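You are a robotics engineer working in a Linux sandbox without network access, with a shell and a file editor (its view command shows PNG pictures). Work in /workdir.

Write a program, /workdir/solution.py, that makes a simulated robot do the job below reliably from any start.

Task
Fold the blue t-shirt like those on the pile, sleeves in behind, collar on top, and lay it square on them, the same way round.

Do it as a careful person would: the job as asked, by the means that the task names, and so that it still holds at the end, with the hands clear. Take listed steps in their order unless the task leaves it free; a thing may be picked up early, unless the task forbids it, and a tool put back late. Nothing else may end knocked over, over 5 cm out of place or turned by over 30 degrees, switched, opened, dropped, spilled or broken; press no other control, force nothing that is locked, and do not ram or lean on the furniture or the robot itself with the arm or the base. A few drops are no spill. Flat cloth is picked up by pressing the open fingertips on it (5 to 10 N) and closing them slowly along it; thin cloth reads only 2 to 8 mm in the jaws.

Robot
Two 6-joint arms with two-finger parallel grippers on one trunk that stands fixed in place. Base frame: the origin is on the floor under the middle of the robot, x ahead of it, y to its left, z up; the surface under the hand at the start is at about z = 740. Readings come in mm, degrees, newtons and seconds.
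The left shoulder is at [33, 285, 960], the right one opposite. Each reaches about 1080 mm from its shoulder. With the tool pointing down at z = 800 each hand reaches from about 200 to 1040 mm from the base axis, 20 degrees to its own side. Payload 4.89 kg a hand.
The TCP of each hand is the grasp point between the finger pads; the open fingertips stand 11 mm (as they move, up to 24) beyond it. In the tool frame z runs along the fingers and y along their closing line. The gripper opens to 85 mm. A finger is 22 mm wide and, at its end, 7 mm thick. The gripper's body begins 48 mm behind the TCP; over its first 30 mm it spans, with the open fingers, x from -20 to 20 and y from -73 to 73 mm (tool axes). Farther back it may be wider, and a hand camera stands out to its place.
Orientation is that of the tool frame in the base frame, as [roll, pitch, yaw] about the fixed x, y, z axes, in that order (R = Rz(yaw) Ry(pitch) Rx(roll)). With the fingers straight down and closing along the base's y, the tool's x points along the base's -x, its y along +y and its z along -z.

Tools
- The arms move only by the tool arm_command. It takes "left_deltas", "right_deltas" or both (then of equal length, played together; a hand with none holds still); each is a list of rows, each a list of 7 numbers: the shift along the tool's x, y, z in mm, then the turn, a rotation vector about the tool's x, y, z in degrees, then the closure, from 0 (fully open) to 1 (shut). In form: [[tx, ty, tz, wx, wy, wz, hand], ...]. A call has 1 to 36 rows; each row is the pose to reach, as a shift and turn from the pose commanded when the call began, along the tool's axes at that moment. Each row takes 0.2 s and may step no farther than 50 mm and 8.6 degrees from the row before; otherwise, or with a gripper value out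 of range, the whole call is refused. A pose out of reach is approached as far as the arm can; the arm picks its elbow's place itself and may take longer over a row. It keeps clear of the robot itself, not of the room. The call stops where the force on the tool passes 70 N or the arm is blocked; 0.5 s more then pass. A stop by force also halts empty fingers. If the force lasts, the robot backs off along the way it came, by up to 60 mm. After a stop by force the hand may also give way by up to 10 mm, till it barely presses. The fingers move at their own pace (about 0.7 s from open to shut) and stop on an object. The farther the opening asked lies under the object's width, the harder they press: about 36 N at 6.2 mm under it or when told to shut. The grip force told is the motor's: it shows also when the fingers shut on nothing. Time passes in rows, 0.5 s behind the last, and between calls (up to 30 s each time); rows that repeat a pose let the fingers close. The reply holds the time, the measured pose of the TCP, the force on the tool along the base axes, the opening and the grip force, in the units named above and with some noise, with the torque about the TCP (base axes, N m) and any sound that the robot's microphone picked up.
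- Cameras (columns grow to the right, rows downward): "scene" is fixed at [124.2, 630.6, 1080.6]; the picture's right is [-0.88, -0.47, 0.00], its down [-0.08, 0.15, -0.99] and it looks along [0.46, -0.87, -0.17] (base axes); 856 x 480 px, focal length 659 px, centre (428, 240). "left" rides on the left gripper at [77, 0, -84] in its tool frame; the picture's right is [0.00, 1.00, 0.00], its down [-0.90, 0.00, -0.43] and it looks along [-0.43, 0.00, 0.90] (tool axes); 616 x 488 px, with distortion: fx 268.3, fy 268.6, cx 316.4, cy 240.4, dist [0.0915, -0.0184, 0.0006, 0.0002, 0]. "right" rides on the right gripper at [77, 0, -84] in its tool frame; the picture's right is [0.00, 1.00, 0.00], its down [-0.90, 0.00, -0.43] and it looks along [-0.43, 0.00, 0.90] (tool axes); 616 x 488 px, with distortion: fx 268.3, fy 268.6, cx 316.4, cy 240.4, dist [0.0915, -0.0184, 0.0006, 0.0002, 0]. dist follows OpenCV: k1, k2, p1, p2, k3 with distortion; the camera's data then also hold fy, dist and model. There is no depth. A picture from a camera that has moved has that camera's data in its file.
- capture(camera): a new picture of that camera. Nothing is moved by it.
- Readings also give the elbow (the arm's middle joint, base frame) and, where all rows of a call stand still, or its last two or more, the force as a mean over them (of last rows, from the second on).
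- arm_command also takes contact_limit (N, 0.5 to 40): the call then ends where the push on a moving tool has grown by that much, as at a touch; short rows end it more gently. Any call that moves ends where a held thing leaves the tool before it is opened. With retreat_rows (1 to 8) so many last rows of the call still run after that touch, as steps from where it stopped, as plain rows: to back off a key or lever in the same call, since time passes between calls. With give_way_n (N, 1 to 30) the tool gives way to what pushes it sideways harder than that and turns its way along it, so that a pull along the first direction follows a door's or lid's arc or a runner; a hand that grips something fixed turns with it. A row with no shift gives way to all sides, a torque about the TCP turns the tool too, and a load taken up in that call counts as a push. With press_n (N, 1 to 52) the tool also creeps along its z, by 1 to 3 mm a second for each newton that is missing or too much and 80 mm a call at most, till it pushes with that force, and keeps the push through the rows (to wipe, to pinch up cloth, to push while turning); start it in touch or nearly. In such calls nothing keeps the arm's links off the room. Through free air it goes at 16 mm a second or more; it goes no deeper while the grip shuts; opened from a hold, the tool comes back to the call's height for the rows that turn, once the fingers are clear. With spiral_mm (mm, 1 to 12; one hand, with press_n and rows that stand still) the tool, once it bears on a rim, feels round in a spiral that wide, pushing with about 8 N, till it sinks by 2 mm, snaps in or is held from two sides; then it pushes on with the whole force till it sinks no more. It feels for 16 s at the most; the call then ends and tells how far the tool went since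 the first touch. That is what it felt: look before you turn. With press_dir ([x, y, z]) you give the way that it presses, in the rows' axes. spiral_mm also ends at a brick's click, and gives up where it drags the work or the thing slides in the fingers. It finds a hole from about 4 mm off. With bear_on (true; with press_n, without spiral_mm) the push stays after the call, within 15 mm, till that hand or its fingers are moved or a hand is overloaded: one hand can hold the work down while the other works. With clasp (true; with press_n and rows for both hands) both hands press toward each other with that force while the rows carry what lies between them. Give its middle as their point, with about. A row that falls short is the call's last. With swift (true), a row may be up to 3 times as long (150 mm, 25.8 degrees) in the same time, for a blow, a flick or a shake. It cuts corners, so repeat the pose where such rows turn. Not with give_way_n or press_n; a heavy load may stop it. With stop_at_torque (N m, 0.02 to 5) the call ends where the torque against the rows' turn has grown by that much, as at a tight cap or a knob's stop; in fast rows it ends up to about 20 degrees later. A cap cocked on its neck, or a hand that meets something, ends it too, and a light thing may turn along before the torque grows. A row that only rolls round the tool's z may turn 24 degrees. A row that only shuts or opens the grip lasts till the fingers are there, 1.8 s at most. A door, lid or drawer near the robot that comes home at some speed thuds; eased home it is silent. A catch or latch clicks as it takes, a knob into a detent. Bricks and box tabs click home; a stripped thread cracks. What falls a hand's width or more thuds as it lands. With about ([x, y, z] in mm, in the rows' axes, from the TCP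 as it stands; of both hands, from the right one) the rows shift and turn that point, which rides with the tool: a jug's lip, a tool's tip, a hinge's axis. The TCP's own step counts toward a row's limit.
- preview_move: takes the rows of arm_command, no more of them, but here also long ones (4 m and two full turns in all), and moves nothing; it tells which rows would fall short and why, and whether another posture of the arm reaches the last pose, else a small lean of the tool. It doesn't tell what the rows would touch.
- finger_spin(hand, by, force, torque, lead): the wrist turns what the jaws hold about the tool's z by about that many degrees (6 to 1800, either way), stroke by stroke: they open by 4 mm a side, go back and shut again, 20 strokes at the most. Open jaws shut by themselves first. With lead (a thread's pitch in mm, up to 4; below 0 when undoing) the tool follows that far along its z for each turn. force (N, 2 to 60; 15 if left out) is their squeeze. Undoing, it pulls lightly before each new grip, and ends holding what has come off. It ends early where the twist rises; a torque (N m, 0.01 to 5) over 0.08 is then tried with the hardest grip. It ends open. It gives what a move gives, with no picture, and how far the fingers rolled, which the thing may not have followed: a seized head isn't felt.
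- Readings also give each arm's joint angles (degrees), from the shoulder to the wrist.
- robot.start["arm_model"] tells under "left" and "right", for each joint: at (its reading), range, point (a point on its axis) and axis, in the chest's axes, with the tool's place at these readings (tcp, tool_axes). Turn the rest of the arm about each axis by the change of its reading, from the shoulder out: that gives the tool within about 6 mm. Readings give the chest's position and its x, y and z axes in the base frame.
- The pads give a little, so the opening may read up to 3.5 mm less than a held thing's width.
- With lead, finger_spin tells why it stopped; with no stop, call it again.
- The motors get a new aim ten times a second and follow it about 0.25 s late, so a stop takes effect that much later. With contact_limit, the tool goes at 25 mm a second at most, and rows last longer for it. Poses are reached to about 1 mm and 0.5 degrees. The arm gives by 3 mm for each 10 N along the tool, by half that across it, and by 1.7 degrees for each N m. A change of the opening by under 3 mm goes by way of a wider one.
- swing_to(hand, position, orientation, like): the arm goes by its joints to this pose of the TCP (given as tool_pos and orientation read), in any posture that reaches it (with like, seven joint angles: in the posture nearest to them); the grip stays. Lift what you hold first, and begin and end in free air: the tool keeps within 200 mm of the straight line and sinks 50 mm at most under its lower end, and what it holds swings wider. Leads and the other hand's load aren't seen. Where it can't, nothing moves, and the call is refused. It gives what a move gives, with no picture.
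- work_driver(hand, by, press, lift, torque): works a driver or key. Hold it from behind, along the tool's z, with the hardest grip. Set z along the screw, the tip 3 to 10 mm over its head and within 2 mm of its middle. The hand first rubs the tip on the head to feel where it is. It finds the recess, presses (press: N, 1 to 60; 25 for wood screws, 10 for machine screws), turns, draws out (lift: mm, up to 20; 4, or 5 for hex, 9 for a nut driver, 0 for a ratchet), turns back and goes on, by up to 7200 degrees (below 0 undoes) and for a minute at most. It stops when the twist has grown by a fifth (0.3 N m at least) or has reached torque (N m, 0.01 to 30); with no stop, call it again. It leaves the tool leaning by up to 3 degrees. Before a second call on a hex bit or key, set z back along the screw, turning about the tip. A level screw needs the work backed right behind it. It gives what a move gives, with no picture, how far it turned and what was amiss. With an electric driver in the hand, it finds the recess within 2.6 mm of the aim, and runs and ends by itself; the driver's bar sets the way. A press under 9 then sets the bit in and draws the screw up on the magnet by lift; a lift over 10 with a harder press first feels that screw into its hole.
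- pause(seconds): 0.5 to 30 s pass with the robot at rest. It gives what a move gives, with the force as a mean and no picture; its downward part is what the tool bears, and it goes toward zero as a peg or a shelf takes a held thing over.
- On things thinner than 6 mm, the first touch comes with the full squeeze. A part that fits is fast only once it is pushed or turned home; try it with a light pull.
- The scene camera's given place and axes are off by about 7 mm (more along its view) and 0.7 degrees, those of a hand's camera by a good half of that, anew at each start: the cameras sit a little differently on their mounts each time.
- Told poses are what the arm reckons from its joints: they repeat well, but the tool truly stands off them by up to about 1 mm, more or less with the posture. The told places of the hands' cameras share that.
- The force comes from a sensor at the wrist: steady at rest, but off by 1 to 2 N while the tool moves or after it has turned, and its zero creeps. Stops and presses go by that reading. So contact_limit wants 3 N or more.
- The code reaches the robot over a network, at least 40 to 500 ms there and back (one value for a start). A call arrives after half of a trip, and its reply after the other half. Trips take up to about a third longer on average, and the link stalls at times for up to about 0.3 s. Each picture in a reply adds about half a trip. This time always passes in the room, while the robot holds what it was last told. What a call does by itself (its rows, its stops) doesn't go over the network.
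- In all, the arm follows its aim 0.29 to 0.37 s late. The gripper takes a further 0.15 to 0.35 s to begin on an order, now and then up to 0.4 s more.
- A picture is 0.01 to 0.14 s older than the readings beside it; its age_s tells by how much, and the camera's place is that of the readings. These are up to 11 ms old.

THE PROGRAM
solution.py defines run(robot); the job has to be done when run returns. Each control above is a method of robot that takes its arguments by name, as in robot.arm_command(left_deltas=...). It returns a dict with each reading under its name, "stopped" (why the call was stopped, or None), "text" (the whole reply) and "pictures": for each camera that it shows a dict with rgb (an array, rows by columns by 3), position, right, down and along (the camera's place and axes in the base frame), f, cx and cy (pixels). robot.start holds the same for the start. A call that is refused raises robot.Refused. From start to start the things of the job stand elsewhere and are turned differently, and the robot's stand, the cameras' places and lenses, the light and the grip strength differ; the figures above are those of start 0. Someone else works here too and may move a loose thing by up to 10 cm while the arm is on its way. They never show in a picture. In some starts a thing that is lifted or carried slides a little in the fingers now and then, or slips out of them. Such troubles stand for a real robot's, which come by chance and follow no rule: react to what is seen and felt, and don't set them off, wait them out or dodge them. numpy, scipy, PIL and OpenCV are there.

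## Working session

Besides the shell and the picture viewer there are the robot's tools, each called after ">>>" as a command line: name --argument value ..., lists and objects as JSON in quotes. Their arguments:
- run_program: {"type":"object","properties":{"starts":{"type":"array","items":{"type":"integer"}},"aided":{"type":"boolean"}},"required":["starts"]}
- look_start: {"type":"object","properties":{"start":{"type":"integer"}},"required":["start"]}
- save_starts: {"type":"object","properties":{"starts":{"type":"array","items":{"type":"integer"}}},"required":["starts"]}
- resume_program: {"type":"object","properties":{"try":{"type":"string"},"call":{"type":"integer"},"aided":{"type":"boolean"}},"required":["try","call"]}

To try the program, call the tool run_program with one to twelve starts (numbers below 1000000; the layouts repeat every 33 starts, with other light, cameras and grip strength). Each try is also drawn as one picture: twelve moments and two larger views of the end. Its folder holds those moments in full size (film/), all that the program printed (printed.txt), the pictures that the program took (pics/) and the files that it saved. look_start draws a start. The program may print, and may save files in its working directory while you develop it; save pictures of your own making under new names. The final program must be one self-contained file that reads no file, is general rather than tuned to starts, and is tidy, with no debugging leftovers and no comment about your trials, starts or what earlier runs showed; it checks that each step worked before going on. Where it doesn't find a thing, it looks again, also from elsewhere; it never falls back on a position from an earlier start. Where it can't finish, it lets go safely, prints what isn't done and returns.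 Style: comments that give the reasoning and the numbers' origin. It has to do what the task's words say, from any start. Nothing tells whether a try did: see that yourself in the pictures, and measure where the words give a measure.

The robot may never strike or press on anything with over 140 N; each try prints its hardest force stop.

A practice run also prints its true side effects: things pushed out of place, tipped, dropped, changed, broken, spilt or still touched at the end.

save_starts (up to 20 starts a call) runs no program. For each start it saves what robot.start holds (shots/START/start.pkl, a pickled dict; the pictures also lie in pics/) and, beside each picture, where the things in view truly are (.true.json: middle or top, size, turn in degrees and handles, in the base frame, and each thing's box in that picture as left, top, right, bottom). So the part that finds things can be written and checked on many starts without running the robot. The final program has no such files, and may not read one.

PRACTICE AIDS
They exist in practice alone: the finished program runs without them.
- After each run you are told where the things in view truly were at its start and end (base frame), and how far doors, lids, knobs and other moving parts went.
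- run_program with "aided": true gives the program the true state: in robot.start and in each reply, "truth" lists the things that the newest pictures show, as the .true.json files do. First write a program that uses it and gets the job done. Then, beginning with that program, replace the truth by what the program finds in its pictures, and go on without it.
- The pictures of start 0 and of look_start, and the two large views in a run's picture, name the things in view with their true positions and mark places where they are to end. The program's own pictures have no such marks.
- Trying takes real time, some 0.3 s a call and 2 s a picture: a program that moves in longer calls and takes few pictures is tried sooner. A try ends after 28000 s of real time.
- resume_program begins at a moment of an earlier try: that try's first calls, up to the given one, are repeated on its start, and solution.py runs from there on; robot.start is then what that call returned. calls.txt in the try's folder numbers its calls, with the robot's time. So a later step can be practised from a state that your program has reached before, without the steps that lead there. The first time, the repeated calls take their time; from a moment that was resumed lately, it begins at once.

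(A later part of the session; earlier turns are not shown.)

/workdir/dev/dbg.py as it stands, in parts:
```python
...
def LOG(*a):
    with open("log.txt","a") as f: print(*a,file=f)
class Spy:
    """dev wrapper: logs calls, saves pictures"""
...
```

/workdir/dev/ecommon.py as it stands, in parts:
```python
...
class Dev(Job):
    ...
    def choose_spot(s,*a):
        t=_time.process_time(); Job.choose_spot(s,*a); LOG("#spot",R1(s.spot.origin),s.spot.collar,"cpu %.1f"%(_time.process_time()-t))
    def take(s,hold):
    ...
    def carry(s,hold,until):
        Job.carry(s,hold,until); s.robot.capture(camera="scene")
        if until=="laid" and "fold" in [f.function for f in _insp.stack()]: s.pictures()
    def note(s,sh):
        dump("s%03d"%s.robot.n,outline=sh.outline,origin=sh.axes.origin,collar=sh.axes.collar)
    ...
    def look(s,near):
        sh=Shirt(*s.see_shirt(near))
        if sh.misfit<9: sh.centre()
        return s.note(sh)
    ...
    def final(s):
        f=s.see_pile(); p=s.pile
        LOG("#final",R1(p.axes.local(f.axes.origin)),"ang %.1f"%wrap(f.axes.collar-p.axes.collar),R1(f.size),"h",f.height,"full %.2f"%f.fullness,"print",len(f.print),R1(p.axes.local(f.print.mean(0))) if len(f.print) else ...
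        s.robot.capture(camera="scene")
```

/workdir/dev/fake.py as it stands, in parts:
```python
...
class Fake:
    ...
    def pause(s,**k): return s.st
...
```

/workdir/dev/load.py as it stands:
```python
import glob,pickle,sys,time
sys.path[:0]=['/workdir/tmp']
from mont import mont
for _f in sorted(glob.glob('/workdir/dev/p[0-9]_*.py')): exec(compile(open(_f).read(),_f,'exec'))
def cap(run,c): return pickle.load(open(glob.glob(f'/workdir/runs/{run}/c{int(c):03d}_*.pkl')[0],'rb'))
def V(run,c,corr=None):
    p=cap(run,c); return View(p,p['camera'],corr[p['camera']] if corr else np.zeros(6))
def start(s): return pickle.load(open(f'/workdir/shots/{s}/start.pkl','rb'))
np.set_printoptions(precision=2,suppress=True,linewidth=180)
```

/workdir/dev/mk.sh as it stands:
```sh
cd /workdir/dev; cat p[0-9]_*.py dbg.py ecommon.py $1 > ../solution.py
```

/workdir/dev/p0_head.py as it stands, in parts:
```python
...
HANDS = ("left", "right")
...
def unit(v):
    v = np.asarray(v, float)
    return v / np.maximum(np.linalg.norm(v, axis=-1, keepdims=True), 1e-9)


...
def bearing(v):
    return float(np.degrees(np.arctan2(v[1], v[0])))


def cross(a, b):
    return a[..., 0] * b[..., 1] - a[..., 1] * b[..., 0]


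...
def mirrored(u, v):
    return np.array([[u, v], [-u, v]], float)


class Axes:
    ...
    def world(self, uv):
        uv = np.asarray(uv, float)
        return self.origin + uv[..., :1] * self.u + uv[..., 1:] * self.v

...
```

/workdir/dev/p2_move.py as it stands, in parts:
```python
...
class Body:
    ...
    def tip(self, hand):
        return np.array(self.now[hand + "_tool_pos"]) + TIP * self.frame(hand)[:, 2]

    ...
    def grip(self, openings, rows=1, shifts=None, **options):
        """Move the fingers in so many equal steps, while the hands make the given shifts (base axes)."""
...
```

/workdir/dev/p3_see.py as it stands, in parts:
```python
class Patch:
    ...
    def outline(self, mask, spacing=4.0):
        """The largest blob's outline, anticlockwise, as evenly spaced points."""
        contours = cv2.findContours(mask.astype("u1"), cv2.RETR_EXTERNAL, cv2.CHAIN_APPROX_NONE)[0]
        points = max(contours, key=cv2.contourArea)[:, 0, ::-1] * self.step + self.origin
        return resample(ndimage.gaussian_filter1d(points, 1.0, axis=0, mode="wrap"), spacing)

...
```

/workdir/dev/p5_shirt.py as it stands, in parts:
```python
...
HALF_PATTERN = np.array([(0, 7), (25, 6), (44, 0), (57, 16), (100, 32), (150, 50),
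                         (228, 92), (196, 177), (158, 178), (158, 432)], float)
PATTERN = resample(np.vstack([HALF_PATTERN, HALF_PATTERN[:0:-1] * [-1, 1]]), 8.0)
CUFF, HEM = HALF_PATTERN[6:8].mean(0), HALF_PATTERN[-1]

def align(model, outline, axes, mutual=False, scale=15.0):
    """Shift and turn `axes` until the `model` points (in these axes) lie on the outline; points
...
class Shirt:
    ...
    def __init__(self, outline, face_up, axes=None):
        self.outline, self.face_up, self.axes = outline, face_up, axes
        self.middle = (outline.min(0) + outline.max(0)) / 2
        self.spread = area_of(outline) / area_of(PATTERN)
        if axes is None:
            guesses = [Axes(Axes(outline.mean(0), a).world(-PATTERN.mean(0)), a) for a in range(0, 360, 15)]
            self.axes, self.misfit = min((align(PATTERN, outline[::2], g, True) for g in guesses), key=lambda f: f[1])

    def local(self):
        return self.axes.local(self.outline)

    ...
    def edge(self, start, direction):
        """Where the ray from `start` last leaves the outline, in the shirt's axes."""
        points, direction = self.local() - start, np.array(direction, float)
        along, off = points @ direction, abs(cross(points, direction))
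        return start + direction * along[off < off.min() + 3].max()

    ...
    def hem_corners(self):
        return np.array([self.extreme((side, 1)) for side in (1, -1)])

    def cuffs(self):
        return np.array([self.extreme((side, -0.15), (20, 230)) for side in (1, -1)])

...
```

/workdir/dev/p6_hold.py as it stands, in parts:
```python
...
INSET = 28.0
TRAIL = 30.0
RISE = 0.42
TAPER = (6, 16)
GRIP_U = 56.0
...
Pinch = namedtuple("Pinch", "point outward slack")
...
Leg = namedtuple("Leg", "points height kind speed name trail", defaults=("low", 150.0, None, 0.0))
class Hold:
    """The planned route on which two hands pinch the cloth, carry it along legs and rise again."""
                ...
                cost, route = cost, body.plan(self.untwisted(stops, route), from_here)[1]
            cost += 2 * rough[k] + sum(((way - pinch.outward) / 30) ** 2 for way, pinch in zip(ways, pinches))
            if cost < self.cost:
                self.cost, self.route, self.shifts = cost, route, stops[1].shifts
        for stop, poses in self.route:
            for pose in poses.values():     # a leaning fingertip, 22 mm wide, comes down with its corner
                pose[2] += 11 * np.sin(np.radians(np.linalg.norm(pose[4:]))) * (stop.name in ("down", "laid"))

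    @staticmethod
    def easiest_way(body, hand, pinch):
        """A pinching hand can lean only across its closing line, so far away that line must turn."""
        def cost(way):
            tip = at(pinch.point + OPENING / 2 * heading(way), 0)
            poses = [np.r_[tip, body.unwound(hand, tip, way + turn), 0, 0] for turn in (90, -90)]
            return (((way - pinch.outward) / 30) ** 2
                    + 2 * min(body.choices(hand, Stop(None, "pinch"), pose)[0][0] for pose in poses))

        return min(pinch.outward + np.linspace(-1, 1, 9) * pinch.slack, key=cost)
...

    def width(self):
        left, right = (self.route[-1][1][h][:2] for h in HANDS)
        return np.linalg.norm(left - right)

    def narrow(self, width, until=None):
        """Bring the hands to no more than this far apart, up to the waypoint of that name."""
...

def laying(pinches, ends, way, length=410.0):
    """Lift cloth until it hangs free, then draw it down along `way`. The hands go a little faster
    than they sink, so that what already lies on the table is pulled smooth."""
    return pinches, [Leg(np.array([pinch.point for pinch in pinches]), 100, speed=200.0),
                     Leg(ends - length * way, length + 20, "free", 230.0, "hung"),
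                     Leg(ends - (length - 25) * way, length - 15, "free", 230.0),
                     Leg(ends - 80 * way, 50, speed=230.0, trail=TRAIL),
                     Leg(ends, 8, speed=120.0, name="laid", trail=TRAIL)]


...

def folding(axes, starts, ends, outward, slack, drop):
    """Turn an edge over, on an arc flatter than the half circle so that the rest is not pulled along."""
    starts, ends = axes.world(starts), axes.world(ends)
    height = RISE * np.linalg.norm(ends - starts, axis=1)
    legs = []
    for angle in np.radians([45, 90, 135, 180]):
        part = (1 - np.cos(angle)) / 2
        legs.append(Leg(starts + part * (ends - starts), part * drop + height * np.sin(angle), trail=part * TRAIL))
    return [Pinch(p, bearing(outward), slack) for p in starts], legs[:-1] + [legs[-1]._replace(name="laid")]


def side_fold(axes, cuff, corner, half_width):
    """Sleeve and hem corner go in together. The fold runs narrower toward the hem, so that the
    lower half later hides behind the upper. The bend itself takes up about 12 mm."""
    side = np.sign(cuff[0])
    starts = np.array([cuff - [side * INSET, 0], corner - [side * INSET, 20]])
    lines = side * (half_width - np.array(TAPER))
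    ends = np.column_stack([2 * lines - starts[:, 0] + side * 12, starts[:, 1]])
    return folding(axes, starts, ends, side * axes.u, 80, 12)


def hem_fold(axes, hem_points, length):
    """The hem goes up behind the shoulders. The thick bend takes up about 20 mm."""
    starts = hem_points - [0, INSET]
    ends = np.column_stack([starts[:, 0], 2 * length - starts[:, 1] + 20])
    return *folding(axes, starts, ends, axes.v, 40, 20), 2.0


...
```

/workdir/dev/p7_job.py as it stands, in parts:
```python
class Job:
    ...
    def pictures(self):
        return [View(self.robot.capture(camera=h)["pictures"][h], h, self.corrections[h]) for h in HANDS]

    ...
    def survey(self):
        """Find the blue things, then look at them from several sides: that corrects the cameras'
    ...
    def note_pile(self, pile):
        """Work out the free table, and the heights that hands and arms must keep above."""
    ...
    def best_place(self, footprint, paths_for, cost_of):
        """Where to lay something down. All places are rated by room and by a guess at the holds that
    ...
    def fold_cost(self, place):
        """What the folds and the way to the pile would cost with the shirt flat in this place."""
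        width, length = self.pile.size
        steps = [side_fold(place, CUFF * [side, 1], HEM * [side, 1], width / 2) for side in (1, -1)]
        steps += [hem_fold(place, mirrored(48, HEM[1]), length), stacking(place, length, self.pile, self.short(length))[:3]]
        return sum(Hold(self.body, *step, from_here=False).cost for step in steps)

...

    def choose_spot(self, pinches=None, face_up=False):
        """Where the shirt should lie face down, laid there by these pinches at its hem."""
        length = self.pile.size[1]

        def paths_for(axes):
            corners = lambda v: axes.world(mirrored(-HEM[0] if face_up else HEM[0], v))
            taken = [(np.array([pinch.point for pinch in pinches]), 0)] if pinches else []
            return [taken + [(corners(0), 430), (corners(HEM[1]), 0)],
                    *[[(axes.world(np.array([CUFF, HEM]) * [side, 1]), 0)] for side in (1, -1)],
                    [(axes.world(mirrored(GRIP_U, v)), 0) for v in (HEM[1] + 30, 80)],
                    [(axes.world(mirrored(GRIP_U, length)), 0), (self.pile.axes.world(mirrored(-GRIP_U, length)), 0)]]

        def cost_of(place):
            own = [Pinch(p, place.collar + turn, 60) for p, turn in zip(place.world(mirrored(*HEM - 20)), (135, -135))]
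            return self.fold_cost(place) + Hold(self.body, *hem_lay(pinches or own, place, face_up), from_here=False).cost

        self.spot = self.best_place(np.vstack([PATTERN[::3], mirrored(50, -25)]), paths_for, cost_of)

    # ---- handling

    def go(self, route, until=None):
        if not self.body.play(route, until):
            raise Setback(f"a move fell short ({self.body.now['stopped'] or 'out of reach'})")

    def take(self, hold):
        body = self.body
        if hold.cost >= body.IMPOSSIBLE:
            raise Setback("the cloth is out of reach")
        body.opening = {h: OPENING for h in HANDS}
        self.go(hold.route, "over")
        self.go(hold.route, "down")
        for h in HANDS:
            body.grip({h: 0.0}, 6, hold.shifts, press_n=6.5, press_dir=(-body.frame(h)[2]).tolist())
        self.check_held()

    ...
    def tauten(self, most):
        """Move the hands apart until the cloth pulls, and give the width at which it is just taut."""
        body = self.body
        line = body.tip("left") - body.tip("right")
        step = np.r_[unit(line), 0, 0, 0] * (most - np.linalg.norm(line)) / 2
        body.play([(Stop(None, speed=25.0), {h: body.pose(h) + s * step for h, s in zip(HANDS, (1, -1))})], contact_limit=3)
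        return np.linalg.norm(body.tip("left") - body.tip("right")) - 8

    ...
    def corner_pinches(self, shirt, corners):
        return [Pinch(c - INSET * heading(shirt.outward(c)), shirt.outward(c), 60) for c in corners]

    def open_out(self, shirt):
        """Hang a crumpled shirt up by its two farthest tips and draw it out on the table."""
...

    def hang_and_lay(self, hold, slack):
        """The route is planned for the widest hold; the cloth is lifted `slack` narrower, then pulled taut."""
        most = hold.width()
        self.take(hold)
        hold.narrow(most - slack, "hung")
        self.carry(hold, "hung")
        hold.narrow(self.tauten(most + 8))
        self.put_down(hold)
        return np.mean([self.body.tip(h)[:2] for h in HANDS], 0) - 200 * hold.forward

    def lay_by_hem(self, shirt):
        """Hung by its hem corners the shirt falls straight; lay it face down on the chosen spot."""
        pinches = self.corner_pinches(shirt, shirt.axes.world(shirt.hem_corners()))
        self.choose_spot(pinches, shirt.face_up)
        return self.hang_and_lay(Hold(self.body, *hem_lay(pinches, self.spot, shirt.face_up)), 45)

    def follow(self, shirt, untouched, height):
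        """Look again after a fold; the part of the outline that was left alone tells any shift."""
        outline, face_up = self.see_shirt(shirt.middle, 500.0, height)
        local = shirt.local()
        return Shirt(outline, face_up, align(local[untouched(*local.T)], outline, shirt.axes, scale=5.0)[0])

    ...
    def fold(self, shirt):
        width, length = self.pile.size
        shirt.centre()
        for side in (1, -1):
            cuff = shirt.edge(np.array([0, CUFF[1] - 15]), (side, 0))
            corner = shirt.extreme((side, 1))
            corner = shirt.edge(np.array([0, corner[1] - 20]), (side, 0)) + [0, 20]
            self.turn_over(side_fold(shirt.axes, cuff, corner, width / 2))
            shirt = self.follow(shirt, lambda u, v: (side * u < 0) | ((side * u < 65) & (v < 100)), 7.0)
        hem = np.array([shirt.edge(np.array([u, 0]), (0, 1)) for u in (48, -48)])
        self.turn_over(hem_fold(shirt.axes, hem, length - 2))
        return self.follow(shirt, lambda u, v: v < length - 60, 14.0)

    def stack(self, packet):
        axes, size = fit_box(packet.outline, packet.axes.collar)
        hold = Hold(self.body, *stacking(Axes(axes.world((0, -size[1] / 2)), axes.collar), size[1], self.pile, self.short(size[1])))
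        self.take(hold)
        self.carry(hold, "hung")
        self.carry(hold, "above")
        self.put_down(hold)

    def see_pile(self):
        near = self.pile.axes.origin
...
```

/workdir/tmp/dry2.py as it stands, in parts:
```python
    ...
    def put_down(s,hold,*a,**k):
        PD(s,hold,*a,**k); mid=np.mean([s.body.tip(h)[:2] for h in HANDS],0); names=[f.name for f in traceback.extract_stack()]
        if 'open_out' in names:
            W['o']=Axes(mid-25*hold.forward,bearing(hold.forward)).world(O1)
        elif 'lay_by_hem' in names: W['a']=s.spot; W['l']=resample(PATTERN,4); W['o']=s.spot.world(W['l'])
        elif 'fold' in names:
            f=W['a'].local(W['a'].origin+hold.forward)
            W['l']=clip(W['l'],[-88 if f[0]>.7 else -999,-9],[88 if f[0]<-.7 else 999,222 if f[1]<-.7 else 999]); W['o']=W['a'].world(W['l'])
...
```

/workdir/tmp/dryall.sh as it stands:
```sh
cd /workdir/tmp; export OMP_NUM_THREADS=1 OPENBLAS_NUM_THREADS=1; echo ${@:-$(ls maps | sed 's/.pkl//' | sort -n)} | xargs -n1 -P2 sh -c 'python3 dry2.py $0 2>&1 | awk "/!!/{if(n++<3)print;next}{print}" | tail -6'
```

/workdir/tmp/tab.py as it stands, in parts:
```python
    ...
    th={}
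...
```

```bash
cd /workdir; python3 - <<'E'
s=open('dev/p5_shirt.py').read()
s=s.replace("""            self.axes, self.misfit = min((align(PATTERN, outline[::2], g, True) for g in guesses), key=lambda f: f[1])
""","""            fits = [align(PATTERN, outline[::2], guess, True) for guess in guesses]
            self.axes, self.misfit = min(fits, key=lambda fit: fit[1] + 0.1 * self.stray_notches(fit[0]))

    def stray_notches(self, axes):
        \"\"\"How far the outline's notches lie from the armpits: this tells a side from the hem.\"\"\"
        before, after = np.roll(self.outline, 8, 0), np.roll(self.outline, -8, 0)
        depth = np.maximum(cross(unit(after - before), self.outline - before), 0.01)
        off = np.linalg.norm(abs(axes.local(self.outline)) - ARMPIT, axis=1)
        return np.average(np.minimum(off, 200), weights=depth ** 3)
""")
s=s.replace("CUFF, HEM = HALF_PATTERN[6:8].mean(0), HALF_PATTERN[-1]","CUFF, ARMPIT, HEM = HALF_PATTERN[[6, 8, 9]]")
open('dev/p5_shirt.py','w').write(s)

s=open('dev/p6_hold.py').read()
a=s.index("def laying("); b=s.index("def folding(")
s=s[:a]+'''def laying(pinches, ends, way, hang):
    """Lift cloth until it hangs free, `hang` below each hand, and draw it down along `way`. The
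    hands go DRAG farther than they sink, so that what already lies on the table is pulled smooth."""
    hang = hang + np.zeros(2)
    start = ends - (hang[:, None] + DRAG) * way
    return pinches, [Leg(np.array([pinch.point for pinch in pinches]), 100, speed=200.0),
                     Leg(start, hang + 20, "free", 230.0, "hung"),
                     Leg(start + 25 * way, hang - 15, "free", 230.0),
                     Leg(ends - (70 + 0.7 * DRAG) * way, 55, speed=230.0, trail=TRAIL),
                     Leg(ends, 8, speed=120.0, name="laid", trail=TRAIL)]


# Two corners to hang the shirt by: where the pinches sit in its axes, the way that is then up,
# and how far it hangs down from each.
Grip = namedtuple("Grip", "anchors up hang")


def hem_grip(side):
    return Grip(mirrored(side * 150, HEM[1] - 12), np.array([0, 1]), np.array([415, 415]))


def side_grip(side):
    anchors = np.array([CUFF + [-13, 8], HEM - 12])
    return Grip(anchors * [side, 1], np.array([side, 0]), anchors[:, 0] + CUFF[0])


'''+s[b:]
s=s.replace("TRAIL = 30.0\nRISE = 0.42","TRAIL = 0.0\nDRAG = 50.0\nRISE = 0.5")
a=s.index("def side_fold("); b=s.index("def hem_fold(")
s=s[:a]+'''def side_fold(axes, cuff, corner, half_width):
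    """Sleeve and hem corner go in together. The fold runs narrower toward the hem, so that the
    lower half later hides behind the upper. The bend itself takes up about 12 mm."""
    side = np.sign(cuff[0])
    starts = np.array([cuff - [side * INSET, 0], corner - [side * INSET, 20]])
    lines = side * (half_width - np.array(TAPER))
    ends = np.column_stack([2 * lines - starts[:, 0] + side * 12, starts[:, 1]])
    return folding(axes, starts, ends, side * axes.u, 80, 12)


'''+s[b:]
open('dev/p6_hold.py','w').write(s)

s=open('dev/p7_job.py').read()
a=s.index("    def choose_spot("); b=s.index("    # ---- handling")
s=s[:a]+'''    def choose_spot(self, grip, pinches=None):
        """Where the shirt should lie face down, laid there in this grip. Gives that lay."""
        length = self.pile.size[1]

        def paths_for(axes):
            taken = [(np.array([pinch.point for pinch in pinches]), 0)] if pinches else []
            hung = grip.anchors - (grip.hang[:, None] + DRAG) * grip.up
            return [taken + [(axes.world(hung), grip.hang), (axes.world(grip.anchors), 0)],
                    *[[(axes.world(np.array([CUFF, HEM]) * [side, 1]), 0)] for side in (1, -1)],
                    [(axes.world(mirrored(GRIP_U, v)), 0) for v in (HEM[1] + 30, 80)],
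                    [(axes.world(mirrored(GRIP_U, length)), 0), (self.pile.axes.world(mirrored(-GRIP_U, length)), 0)]]

        def lay(place):
            ends, way = place.world(grip.anchors), place.world(grip.up) - place.origin
            return laying(pinches or [Pinch(p, bearing(way), 80) for p in ends], ends, way, grip.hang)

        cost_of = lambda place: self.fold_cost(place) + Hold(self.body, *lay(place), from_here=False).cost
        self.spot = self.best_place(np.vstack([PATTERN[::3], mirrored(50, -25)]), paths_for, cost_of)
        return lay(self.spot)

'''+s[b:]
a=s.index("    def lay_by_hem("); b=s.index("    def follow(")
s=s[:a]+'''    def lay_by_hem(self, shirt):
        """Hung by its hem corners the shirt falls straight; lay it face down on the chosen spot."""
        pinches = self.corner_pinches(shirt, shirt.axes.world(shirt.hem_corners()))
        return self.hang_and_lay(Hold(self.body, *self.choose_spot(hem_grip(-1 if shirt.face_up else 1), pinches)), 45)

    def lay_by_side(self, shirt, side):
        k = int(side < 0)
        pinches = self.corner_pinches(shirt, shirt.axes.world([shirt.cuffs()[k], shirt.hem_corners()[k]]))
        return self.hang_and_lay(Hold(self.body, *self.choose_spot(side_grip(-side if shirt.face_up else side), pinches)), 45, 20)

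'''+s[b:]
s=s.replace("def hang_and_lay(self, hold, slack):","def hang_and_lay(self, hold, slack, ease=8):").replace("hold.narrow(self.tauten(most + 8))","hold.narrow(self.tauten(most + ease) - ease)").replace('body.tip("right")) - 8','body.tip("right"))')
s=s.replace('''        line = body.tip("left") - body.tip("right")
        step = np.r_[unit(line), 0, 0, 0]''','''        line = (body.tip("left") - body.tip("right"))[:2]
        step = np.r_[unit(line), 0, 0, 0, 0]''').replace('''return np.linalg.norm(body.tip("left") - body.tip("right"))''','''return np.linalg.norm(body.tip("left") - body.tip("right"))''')
s=s.replace('''        self.go(hold.route, "down")
        for h in HANDS:
            body.grip({h: 0.0}, 6, hold.shifts, press_n=6.5, press_dir''','''        # The force sensors' zero creeps by up to 10 N, and a press goes by their reading.
        idle = self.robot.pause(seconds=0.5)
        self.go(hold.route, "down")
        for h in HANDS:
            body.grip({h: 0.0}, 6, hold.shifts, press_n=max(7.0 + idle[h + "_force"][2], 1.0), press_dir''')
open('dev/p7_job.py','w').write(s)
E
grep -n "def tauten" -A8 dev/p7_job.py; python3 tmp/tab.py | awk '{print $1":"$3 $4}' | tr '\n' ' '
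```

```text
180:    def tauten(self, most):
181-        """Move the hands apart until the cloth pulls, and give the width at which it is just taut."""
182-        body = self.body
183-        line = (body.tip("left") - body.tip("right"))[:2]
184-        step = np.r_[unit(line), 0, 0, 0, 0] * (most - np.linalg.norm(line)) / 2
185-        body.play([(Stop(None, speed=25.0), {h: body.pose(h) + s * step for h, s in zip(HANDS, (1, -1))})], contact_limit=3)
186-        return np.linalg.norm(body.tip("left") - body.tip("right"))
187-
188-    def put_down(self, hold):
0:[524.0,-29.0, 1:[464.0,-84.0, 2:[785.0,-289.0, 3:[517.0,12.0, 4:[478.0,-126.0, 5:[486.0,-219.0, 6:[558.0,-231.0, 7:[666.0,-31.0, 8:[501.0,-63.0, 9:[660.0,-90.0, 10:[780.0,-110.0, 11:[367.0,-36.0, 12:[484.0,-65.0, 13:[385.0,-196.0, 14:[394.0,-306.0, 15:[742.0,133.0, 16:[494.0,-42.0, 17:[529.0,-119.0, 18:[567.0,-41.0, 19:[486.0,-29.0, 20:[429.0,-45.0, 21:[587.0,-160.0, 22:[629.0,281.0, 23:[602.0,-131.0, 24:[473.0,-185.0, 25:[437.0,-137.0, 26:[488.0,-36.0, 27:[407.0,-183.0, 28:[522.0,-182.0, 29:[849.0,283.0, 30:[537.0,-164.0, 31:[756.0,-18.0, 32:[621.0,-78.0, 33:[524.0,-29.0, 34:[464.0,-84.0, 35:[785.0,-289.0, 66:[524.0,-29.0, 1000:[780.0,-110.0, 
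```

```bash
cd /workdir; python3 - <<'E'
s=open('dev/p7_job.py').read()
s=s.replace('''(body.tip("left") - body.tip("right"))[:2]
        step = np.r_[unit(line), 0, 0, 0, 0]''','''body.tip("left") - body.tip("right")
        step = np.r_[unit(line), 0, 0, 0]''')
open('dev/p7_job.py','w').write(s)
s=open('dev/p6_hold.py').read()
a=s.index("    def width("); b=s.index("    @staticmethod\n    def untwisted")
s=s[:a]+s[a:b].replace("[:2]","[:3]")+s[b:]
open('dev/p6_hold.py','w').write(s)
s=open('dev/ecommon.py').read()
s=s.replace("Job.choose_spot(s,*a); LOG(","r=Job.choose_spot(s,*a); LOG(").replace("(_time.process_time()-t))","(_time.process_time()-t)); return r")
s=s.replace("""        if until=="laid" and "fold" in [f.function for f in _insp.stack()]: s.pictures()\n""","")
open('dev/ecommon.py','w').write(s)
s=open('tmp/dry2.py').read()
s=s.replace("elif 'lay_by_hem' in names:","elif 'lay_by_hem' in names or 'lay_by_side' in names:")
open('tmp/dry2.py','w').write(s)
s=open('dev/p7_job.py').read()
s=s.replace("cuff = shirt.edge(np.array([0, CUFF[1] - 15]), (side, 0))","cuff = shirt.cuffs()[int(side < 0)] + [0, 8]")
open('dev/p7_job.py','w').write(s)
E
cat > dev/e18.py <<'E'
def run(robot):
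    global DRAG
    r=Spy(robot); key=int(r.truth["blue t-shirt"]["centre"][0])
    DRAG,seq={524:(50,"A"),464:(50,"B"),517:(50,"AB"),478:(50,"BA"),501:(90,"A"),367:(90,"B"),484:(90,"AB"),494:(90,"BA"),429:(90,"H"),488:(50,"HA"),437:(50,"HB"),407:(10,"AB")}[key]; LOG("#V",DRAG,seq)
    j=Dev(r); j.survey(); j.choose_spot(hem_grip(1))
    sh=j.look(np.array(r.truth["blue t-shirt"]["centre"][:2]))
    try:
        sh=j.look(j.open_out(sh))
        for c in seq: sh=j.look(j.lay_by_hem(sh) if c=="H" else j.lay_by_side(sh,1 if c=="B" else -1))
        j.note_pile(j.see_pile())
        j.stack(j.fold(sh)); j.final()
    except Setback as e: print(e)
E
sh dev/mk.sh e18.py; sh tmp/dryall.sh 0 1 3 4 8 12 16 27 | sed 's/np.int64//g'
```

```text
1 6s [485, -238] 230.0 cpu 1.0 [535, -259] 240.0 cpu 0.9 4.8 2.0 2.0 1.0 6.7 7.0 t=136.6
0 7s [466, -194] 220.0 cpu 2.0 [612, 132] 100.0 cpu 1.3 4.6 0.9 1.0 1.0 20.3 7.2 t=129.0
3 9s [416, -31] 180.0 cpu 2.0 [556, -251] 250.0 cpu 1.5 [556, -251] 250.0 cpu 1.6 4.5 5.1 1.5 1.1 1.1 7.1 9.6 t=164.8
4 8s [417, -256] 210.0 cpu 1.2 [555, -354] 240.0 cpu 1.2 [509, -410] 250.0 cpu 1.8 6.9 3.5 6.9 1.2 1.2 9.1 12.2 t=165.8
8 7s [377, -148] 190.0 cpu 1.4 [567, -344] 270.0 cpu 2.6 5.3 2.9 1.1 1.1 13.9 19.5 t=132.8
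12 7s [491, -255] 230.0 cpu 1.2 [591, 98] 100.0 cpu 1.3 [571, 98] 100.0 cpu 1.5 8.1 2.9 4.0 1.0 1.0 19.7 6.6 t=162.8
27 6s [446, -247] 220.0 cpu 1.1 [576, -310] 250.0 cpu 1.3 [522, -294] 240.0 cpu 0.7 6.3 4.4 2.0 2.4 1.0 5.6 8.4 t=162.6
16 7s [397, -105] 190.0 cpu 1.4 [377, -105] 190.0 cpu 1.2 [374, -88] 180.0 cpu 1.3 4.4 5.6 8.2 6.6 4.7 5.1 5.3 t=158.8
```

>>> run_program --starts '[132,133,135,136,140,143,144,148,152,158,157,159]' --aided true

```text
start 132: the program ran to its end; ended at 211 s after 113 calls; force stops 0; side effects: none; picture: runs/024_start132/film.png
truly, at the start (base frame, mm): blue t-shirt middle [524.0, -29.0, 766.0], its own corners (two of the hem, then the upper outer ends) [[538.0, -41.0, 741.0], [527.0, 25.0, 741.0], [520.0, 66.0, 745.0], [559.0, -121.0, 741.0]], the middle of its top edge [565.0, 79.0, 741.0], 24% lying open; folded blue t-shirt middle [499.0, 308.0, 792.0], turned -93.0 degrees; folded blue t-shirt middle [503.0, 299.0, 771.0], turned -92.0 degrees; touch-up case middle [785.0, -445.0, 755.0], turned -90.0 degrees
truly, at the end (base frame, mm): blue t-shirt middle [491.0, 311.0, 815.0], its own corners (two of the hem, then the upper outer ends) [[519.0, 316.0, 820.0], [462.0, 288.0, 823.0], [556.0, 283.0, 813.0], [574.0, 321.0, 803.0]], the middle of its top edge [639.0, 324.0, 769.0], 34% lying open; folded blue t-shirt middle [499.0, 308.0, 792.0], turned -93.0 degrees; folded blue t-shirt middle [503.0, 299.0, 771.0], turned -92.0 degrees; folded blue t-shirt middle [508.0, 303.0, 750.0], turned -95.0 degrees

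start 133: the program ran to its end; ended at 236 s after 118 calls; force stops 0; side effects: none; picture: runs/024_start133/film.png
truly, at the start (base frame, mm): blue t-shirt middle [464.0, -84.0, 766.0], its own corners (two of the hem, then the upper outer ends) [[480.0, -95.0, 741.0], [461.0, -31.0, 741.0], [447.0, 9.0, 745.0], [511.0, -171.0, 741.0]], the middle of its top edge [490.0, 27.0, 741.0], 24% lying open; folded blue t-shirt middle [423.0, 244.0, 792.0], turned -101.0 degrees; folded blue t-shirt middle [425.0, 229.0, 771.0], turned -100.0 degrees; folded blue t-shirt middle [431.0, 236.0, 750.0], turned -103.0 degrees; touch-up case middle [685.0, -495.0, 755.0], turned -90.0 degrees
truly, at the end (base frame, mm): blue t-shirt middle [404.0, 247.0, 818.0], its own corners (two of the hem, then the upper outer ends) [[391.0, 287.0, 804.0], [382.0, 232.0, 805.0], [492.0, 213.0, 814.0], [410.0, 221.0, 808.0]], the middle of its top edge [549.0, 249.0, 792.0], 32% lying open; folded blue t-shirt middle [423.0, 244.0, 792.0], turned -101.0 degrees; folded blue t-shirt middle [425.0, 229.0, 771.0], turned -100.0 degrees; folded blue t-shirt middle [431.0, 236.0, 750.0], turned -103.0 degrees

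start 135: the program ran to its end; ended at 246 s after 134 calls; force stops 0; side effects: none; picture: runs/024_start135/film.png
truly, at the start (base frame, mm): blue t-shirt middle [517.0, 12.0, 766.0], its own corners (two of the hem, then the upper outer ends) [[534.0, 3.0, 741.0], [508.0, 65.0, 741.0], [491.0, 103.0, 745.0], [573.0, -69.0, 741.0]], the middle of its top edge [531.0, 126.0, 741.0], 24% lying open; folded blue t-shirt middle [591.0, 350.0, 792.0], turned -94.0 degrees; folded blue t-shirt middle [594.0, 340.0, 771.0], turned -93.0 degrees; folded blue t-shirt middle [600.0, 344.0, 750.0], turned -96.0 degrees
truly, at the end (base frame, mm): blue t-shirt middle [587.0, 352.0, 817.0], its own corners (two of the hem, then the upper outer ends) [[679.0, 436.0, 803.0], [659.0, 248.0, 813.0], [645.0, 374.0, 820.0], [550.0, 256.0, 812.0]], the middle of its top edge [696.0, 390.0, 811.0], 27% lying open; folded blue t-shirt middle [591.0, 350.0, 792.0], turned -94.0 degrees; folded blue t-shirt middle [594.0, 340.0, 771.0], turned -93.0 degrees; folded blue t-shirt middle [600.0, 344.0, 750.0], turned -96.0 degrees

start 136: the program ran to its end; ended at 263 s after 135 calls; force stops 0; side effects: none; picture: runs/024_start136/film.png
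truly, at the start (base frame, mm): blue t-shirt middle [478.0, -126.0, 766.0], its own corners (two of the hem, then the upper outer ends) [[496.0, -130.0, 741.0], [456.0, -77.0, 741.0], [430.0, -44.0, 745.0], [552.0, -192.0, 741.0]], the middle of its top edge [465.0, -12.0, 741.0], 24% lying open; folded blue t-shirt middle [462.0, 179.0, 792.0], turned -95.0 degrees; folded blue t-shirt middle [465.0, 169.0, 771.0], turned -93.0 degrees; touch-up case middle [735.0, -545.0, 755.0], turned -90.0 degrees
truly, at the end (base frame, mm): blue t-shirt middle [434.0, 182.0, 817.0], its own corners (two of the hem, then the upper outer ends) [[530.0, 255.0, 804.0], [494.0, 90.0, 818.0], [505.0, 187.0, 806.0], [403.0, 113.0, 812.0]], the middle of its top edge [548.0, 229.0, 810.0], 28% lying open; folded blue t-shirt middle [462.0, 179.0, 792.0], turned -95.0 degrees; folded blue t-shirt middle [465.0, 169.0, 771.0], turned -94.0 degrees; folded blue t-shirt middle [471.0, 173.0, 750.0], turned -96.0 degrees

start 140: the program ran to its end; ended at 194 s after 99 calls; force stops 0; side effects: gift tee is still touched; picture: runs/024_start140/film.png
truly, at the start (base frame, mm): blue t-shirt middle [501.0, -63.0, 766.0], its own corners (two of the hem, then the upper outer ends) [[518.0, -72.0, 741.0], [494.0, -10.0, 741.0], [478.0, 29.0, 745.0], [555.0, -146.0, 741.0]], the middle of its top edge [519.0, 51.0, 741.0], 24% lying open; folded blue t-shirt middle [566.0, 228.0, 792.0], turned -93.0 degrees; folded blue t-shirt middle [570.0, 219.0, 771.0], turned -92.0 degrees; touch-up case middle [735.0, -495.0, 755.0], turned -90.0 degrees; shoe brush middle [625.0, -645.0, 757.0], turned 2.0 degrees; cream jar middle [735.0, -652.0, 758.0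], turned -90.0 degrees
truly, at the end (base frame, mm): blue t-shirt middle [688.0, -303.0, 929.0], its own corners (two of the hem, then the upper outer ends) [[691.0, -357.0, 845.0], [717.0, -287.0, 967.0], [772.0, -328.0, 825.0], [656.0, -346.0, 818.0]], the middle of its top edge [638.0, -296.0, 783.0], 13% lying open; touch-up case middle [735.0, -495.0, 755.0], turned -90.0 degrees
a hand holds no cloth

start 143: the program ran to its end; ended at 54 s after 29 calls; force stops 0; side effects: gift tee is still touched; picture: runs/024_start143/film.png
truly, at the start (base frame, mm): blue t-shirt middle [367.0, -36.0, 766.0], its own corners (two of the hem, then the upper outer ends) [[386.0, -37.0, 741.0], [338.0, 8.0, 741.0], [306.0, 36.0, 745.0], [452.0, -88.0, 741.0]], the middle of its top edge [334.0, 73.0, 741.0], 24% lying open; folded blue t-shirt middle [381.0, 264.0, 792.0], turned -83.0 degrees; folded blue t-shirt middle [387.0, 263.0, 771.0], turned -82.0 degrees; folded blue t-shirt middle [392.0, 268.0, 750.0], turned -85.0 degrees; touch-up case middle [635.0, -445.0, 755.0], turned -90.0 degrees
truly, at the end (base frame, mm): blue t-shirt middle [367.0, -36.0, 762.0], its own corners (two of the hem, then the upper outer ends) [[386.0, -37.0, 741.0], [338.0, 7.0, 741.0], [309.0, 33.0, 741.0], [454.0, -87.0, 740.0]], the middle of its top edge [332.0, 85.0, 742.0], 24% lying open; folded blue t-shirt middle [387.0, 263.0, 771.0], turned -82.0 degrees; folded blue t-shirt middle [381.0, 264.0, 792.0], turned -83.0 degrees; folded blue t-shirt middle [392.0, 268.0, 750.0], turned -85.0 degrees; touch-up case middle [635.0, -445.0, 755.0], turned -90.0 degrees
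a hand holds no cloth

start 144: the program ran to its end; ended at 262 s after 133 calls; force stops 0; side effects: none; picture: runs/024_start144/film.png
truly, at the start (base frame, mm): blue t-shirt middle [484.0, -65.0, 766.0], its own corners (two of the hem, then the upper outer ends) [[503.0, -63.0, 741.0], [449.0, -25.0, 741.0], [414.0, -1.0, 745.0], [575.0, -105.0, 741.0]], the middle of its top edge [437.0, 40.0, 741.0], 24% lying open; folded blue t-shirt middle [454.0, 258.0, 792.0], turned -90.0 degrees; touch-up case middle [685.0, -495.0, 755.0], turned -90.0 degrees; folded blue t-shirt middle [460.0, 251.0, 771.0], turned -89.0 degrees; folded blue t-shirt middle [463.0, 255.0, 750.0], turned -92.0 degrees; shoe brush middle [575.0, -645.0, 757.0], turned 2.0 degrees; cream jar middle [685.0, -652.0, 758.0], turned -90.0 degrees
truly, at the end (base frame, mm): blue t-shirt middle [450.0, 253.0, 817.0], its own corners (two of the hem, then the upper outer ends) [[540.0, 304.0, 804.0], [533.0, 223.0, 806.0], [508.0, 292.0, 833.0], [473.0, 176.0, 820.0]], the middle of its top edge [566.0, 254.0, 803.0], 26% lying open; folded blue t-shirt middle [454.0, 258.0, 792.0], turned -90.0 degrees; folded blue t-shirt middle [460.0, 251.0, 771.0], turned -89.0 degrees; folded blue t-shirt middle [463.0, 255.0, 750.0], turned -92.0 degrees

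start 148: the program ran to its end; ended at 259 s after 137 calls; force stops 0; side effects: none; picture: runs/024_start148/film.png
truly, at the start (base frame, mm): blue t-shirt middle [494.0, -42.0, 766.0], its own corners (two of the hem, then the upper outer ends) [[512.0, -47.0, 741.0], [475.0, 8.0, 741.0], [450.0, 43.0, 745.0], [565.0, -111.0, 741.0]], the middle of its top edge [486.0, 73.0, 741.0], 24% lying open; folded blue t-shirt middle [570.0, 276.0, 792.0], turned -96.0 degrees; folded blue t-shirt middle [572.0, 265.0, 771.0], turned -95.0 degrees; folded blue t-shirt middle [578.0, 268.0, 750.0], turned -98.0 degrees
truly, at the end (base frame, mm): blue t-shirt middle [540.0, 275.0, 819.0], its own corners (two of the hem, then the upper outer ends) [[648.0, 333.0, 817.0], [596.0, 249.0, 805.0], [606.0, 310.0, 816.0], [527.0, 232.0, 816.0]], the middle of its top edge [674.0, 288.0, 807.0], 25% lying open; folded blue t-shirt middle [570.0, 276.0, 792.0], turned -96.0 degrees; folded blue t-shirt middle [572.0, 265.0, 771.0], turned -95.0 degrees; folded blue t-shirt middle [578.0, 268.0, 750.0], turned -98.0 degrees

start 152: the program ran to its end; ended at 234 s after 116 calls; force stops 0; side effects: none; picture: runs/024_start152/film.png
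truly, at the start (base frame, mm): blue t-shirt middle [429.0, -45.0, 766.0], its own corners (two of the hem, then the upper outer ends) [[444.0, -56.0, 741.0], [427.0, 8.0, 741.0], [415.0, 48.0, 745.0], [472.0, -134.0, 741.0]], the middle of its top edge [459.0, 65.0, 741.0], 24% lying open; folded blue t-shirt middle [534.0, 283.0, 792.0], turned -87.0 degrees; folded blue t-shirt middle [541.0, 280.0, 771.0], turned -85.0 degrees; folded blue t-shirt middle [546.0, 284.0, 750.0], turned -88.0 degrees
truly, at the end (base frame, mm): blue t-shirt middle [520.0, 278.0, 819.0], its own corners (two of the hem, then the upper outer ends) [[604.0, 352.0, 804.0], [575.0, 249.0, 804.0], [558.0, 243.0, 821.0], [536.0, 236.0, 817.0]], the middle of its top edge [647.0, 294.0, 804.0], 28% lying open; folded blue t-shirt middle [534.0, 283.0, 792.0], turned -87.0 degrees; folded blue t-shirt middle [540.0, 280.0, 771.0], turned -85.0 degrees; folded blue t-shirt middle [546.0, 284.0, 750.0], turned -88.0 degrees

start 158: the program ran to its end; ended at 55 s after 26 calls; force stops 0; side effects: gift tee is still touched; picture: runs/024_start158/film.png
truly, at the start (base frame, mm): blue t-shirt middle [488.0, -36.0, 766.0], its own corners (two of the hem, then the upper outer ends) [[503.0, -48.0, 741.0], [490.0, 17.0, 741.0], [482.0, 58.0, 745.0], [526.0, -128.0, 741.0]], the middle of its top edge [526.0, 72.0, 741.0], 24% lying open; folded blue t-shirt middle [509.0, 235.0, 792.0], turned -103.0 degrees; folded blue t-shirt middle [510.0, 222.0, 771.0], turned -102.0 degrees; touch-up case middle [685.0, -495.0, 755.0], turned -90.0 degrees; cream jar middle [685.0, -652.0, 758.0], turned -90.0 degrees; shoe brush middle [575.0, -645.0, 757.0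], turned 2.0 degrees
truly, at the end (base frame, mm): blue t-shirt middle [488.0, -35.0, 762.0], its own corners (two of the hem, then the upper outer ends) [[503.0, -48.0, 741.0], [490.0, 16.0, 741.0], [483.0, 54.0, 741.0], [531.0, -128.0, 740.0]], the middle of its top edge [530.0, 82.0, 749.0], 24% lying open; folded blue t-shirt middle [510.0, 222.0, 771.0], turned -102.0 degrees; folded blue t-shirt middle [516.0, 228.0, 750.0], turned -105.0 degrees; folded blue t-shirt middle [509.0, 235.0, 792.0], turned -103.0 degrees; touch-up case middle [685.0, -495.0, 755.0], turned -90.0 degrees
a hand holds no cloth

start 157: the program ran to its end; ended at 290 s after 131 calls; force stops 0; side effects: none; picture: runs/024_start157/film.png
truly, at the start (base frame, mm): blue t-shirt middle [437.0, -137.0, 766.0], its own corners (two of the hem, then the upper outer ends) [[456.0, -141.0, 741.0], [415.0, -89.0, 741.0], [388.0, -56.0, 745.0], [512.0, -201.0, 741.0]], the middle of its top edge [421.0, -23.0, 741.0], 24% lying open; folded blue t-shirt middle [519.0, 173.0, 792.0], turned -92.0 degrees; folded blue t-shirt middle [523.0, 166.0, 771.0], turned -91.0 degrees; touch-up case middle [685.0, -545.0, 755.0], turned -90.0 degrees; cream jar middle [685.0, -702.0, 758.0], turned -90.0 degrees; shoe brush middle [575.0, -695.0, 757.0], turned 2.0 degrees
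truly, at the end (base frame, mm): blue t-shirt middle [502.0, 177.0, 820.0], its own corners (two of the hem, then the upper outer ends) [[596.0, 228.0, 810.0], [582.0, 149.0, 805.0], [575.0, 193.0, 821.0], [515.0, 109.0, 825.0]], the middle of its top edge [624.0, 199.0, 804.0], 26% lying open; folded blue t-shirt middle [519.0, 173.0, 792.0], turned -92.0 degrees; folded blue t-shirt middle [523.0, 166.0, 771.0], turned -91.0 degrees; folded blue t-shirt middle [528.0, 169.0, 750.0], turned -93.0 degrees

start 159: the program ran to its end; ended at 276 s after 140 calls; force stops 0; side effects: none; picture: runs/024_start159/film.png
truly, at the start (base frame, mm): blue t-shirt middle [407.0, -183.0, 766.0], its own corners (two of the hem, then the upper outer ends) [[425.0, -188.0, 741.0], [389.0, -132.0, 741.0], [365.0, -97.0, 745.0], [476.0, -254.0, 741.0]], the middle of its top edge [402.0, -68.0, 741.0], 24% lying open; folded blue t-shirt middle [374.0, 161.0, 792.0], turned -88.0 degrees; folded blue t-shirt middle [380.0, 157.0, 771.0], turned -87.0 degrees; folded blue t-shirt middle [384.0, 161.0, 750.0], turned -90.0 degrees; touch-up case middle [635.0, -595.0, 755.0], turned -90.0 degrees
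truly, at the end (base frame, mm): blue t-shirt middle [354.0, 156.0, 820.0], its own corners (two of the hem, then the upper outer ends) [[454.0, 205.0, 807.0], [390.0, 112.0, 813.0], [404.0, 200.0, 825.0], [395.0, 108.0, 810.0]], the middle of its top edge [482.0, 149.0, 804.0], 25% lying open; folded blue t-shirt middle [374.0, 161.0, 792.0], turned -88.0 degrees; folded blue t-shirt middle [380.0, 157.0, 771.0], turned -87.0 degrees; folded blue t-shirt middle [384.0, 161.0, 750.0], turned -90.0 degrees
```

```bash
cd /workdir/tmp; rm -f a.png; python3 seq.py a.png 200 10 -5,-4,-2,-1,f 024_start{132,140,133,135,144,159,136,148,157,152} 2>/dev/null; for s in 143 158 140; do grep -E "^#(hold|width)" ../runs/024_start$s/log.txt | tail -2 | cut -c1-120; tail -4 ../runs/024_start$s/log.txt | sed 's/.press_dir.*}//' | cut -c1-170; done
```

```text
#hold open_out 9.8 [('down', [[477, -103, 742, -128, -5, -6], [295, 76, 743, 41, 12, 10]]), ('laid', [[386, 51, 748, 7, 
26 pause 0 {'seconds': 0.5} t=48.3 w=62 |L p 479 -100 854 f -2.6 3.4 6.0 g 44.4 |R p 293 73 853 f -1.3 -3.4 0.3 g 44.0
27 arm_c 5  t=50.1 w=67 |L p 480 -101 766 f -2.8 3.7 9.3 g 44.9 |R p 290 72 768 f -0.8 -3.5 4.1 g 44.4
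28 arm_c 6 {'press_n': 13.0,  t=52.0 w=82 |L p 464 -88 768 f -0.5 2.2 12.0 g 3.5 |R p 290 72 768 f -1.0 -3.7 4.6 g 44.4
29 arm_c 6 {'press_n': 7.3,  t=54.0 w=102 |L p 464 -88 768 f -0.9 2.1 11.8 g 3.5 |R p 304 56 770 f -2.1 -1.2 5.4 g 0.0
#hold open_out 6.4 [('down', [[486, 95, 743, 31, 14, 8], [537, -154, 740, 17, 0, 0]]), ('laid', [[619, -328, 750, -77, 3
23 pause 0 {'seconds': 0.5} t=48.7 w=59 |L p 487 94 854 f 0.4 -0.2 0.6 g 44.5 |R p 536 -154 854 f -0.3 1.3 -0.6 g 43.9
24 arm_c 5  t=50.7 w=67 |L p 481 91 768 f -0.2 -1.0 4.2 g 44.5 |R p 537 -154 766 f -2.2 0.1 5.9 g 44.5
25 arm_c 6 {'press_n': 7.6,  t=52.8 w=87 |L p 491 73 770 f -1.7 2.1 9.1 g 0.0 |R p 537 -154 766 f -1.0 0.3 5.6 g 44.5
26 arm_c 6 {'press_n': 6.4,  t=55.0 w=114 |L p 491 72 770 f -1.7 2.2 8.9 g 0.0 |R p 531 -133 768 f 0.9 -1.2 7.3 g 3.2
#hold run 23.5 [('down', [[610, -109, 750, 8, 24, 3], [721, -93, 750, 8, -24, -3]]), ('laid', [[478, 287, 821, -93, -1, 
#width [1.2, 8.0]
97 arm_c 6 {'press_n': 6.7,  t=188.4 w=687 |L p 605 -132 774 f 0.3 3.2 6.5 g 1.2 |R p 731 -92 773 f -1.2 -0.8 8.7 g 44.0
98 arm_c 6 {'press_n': 12.2,  t=190.4 w=708 |L p 605 -132 774 f 0.3 2.7 6.2 g 1.2 |R p 734 -113 773 f -1.0 1.6 12.0 g 8.0
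#width [1.2, 8.0]
99 arm_c 14  t=194.1 w=736 |L p 626 -301 1073 f 1.0 0.7 0.4 g 0.3 |R p 754 -292 1075 f -0.9 -1.4 3.9 g 7.1
```

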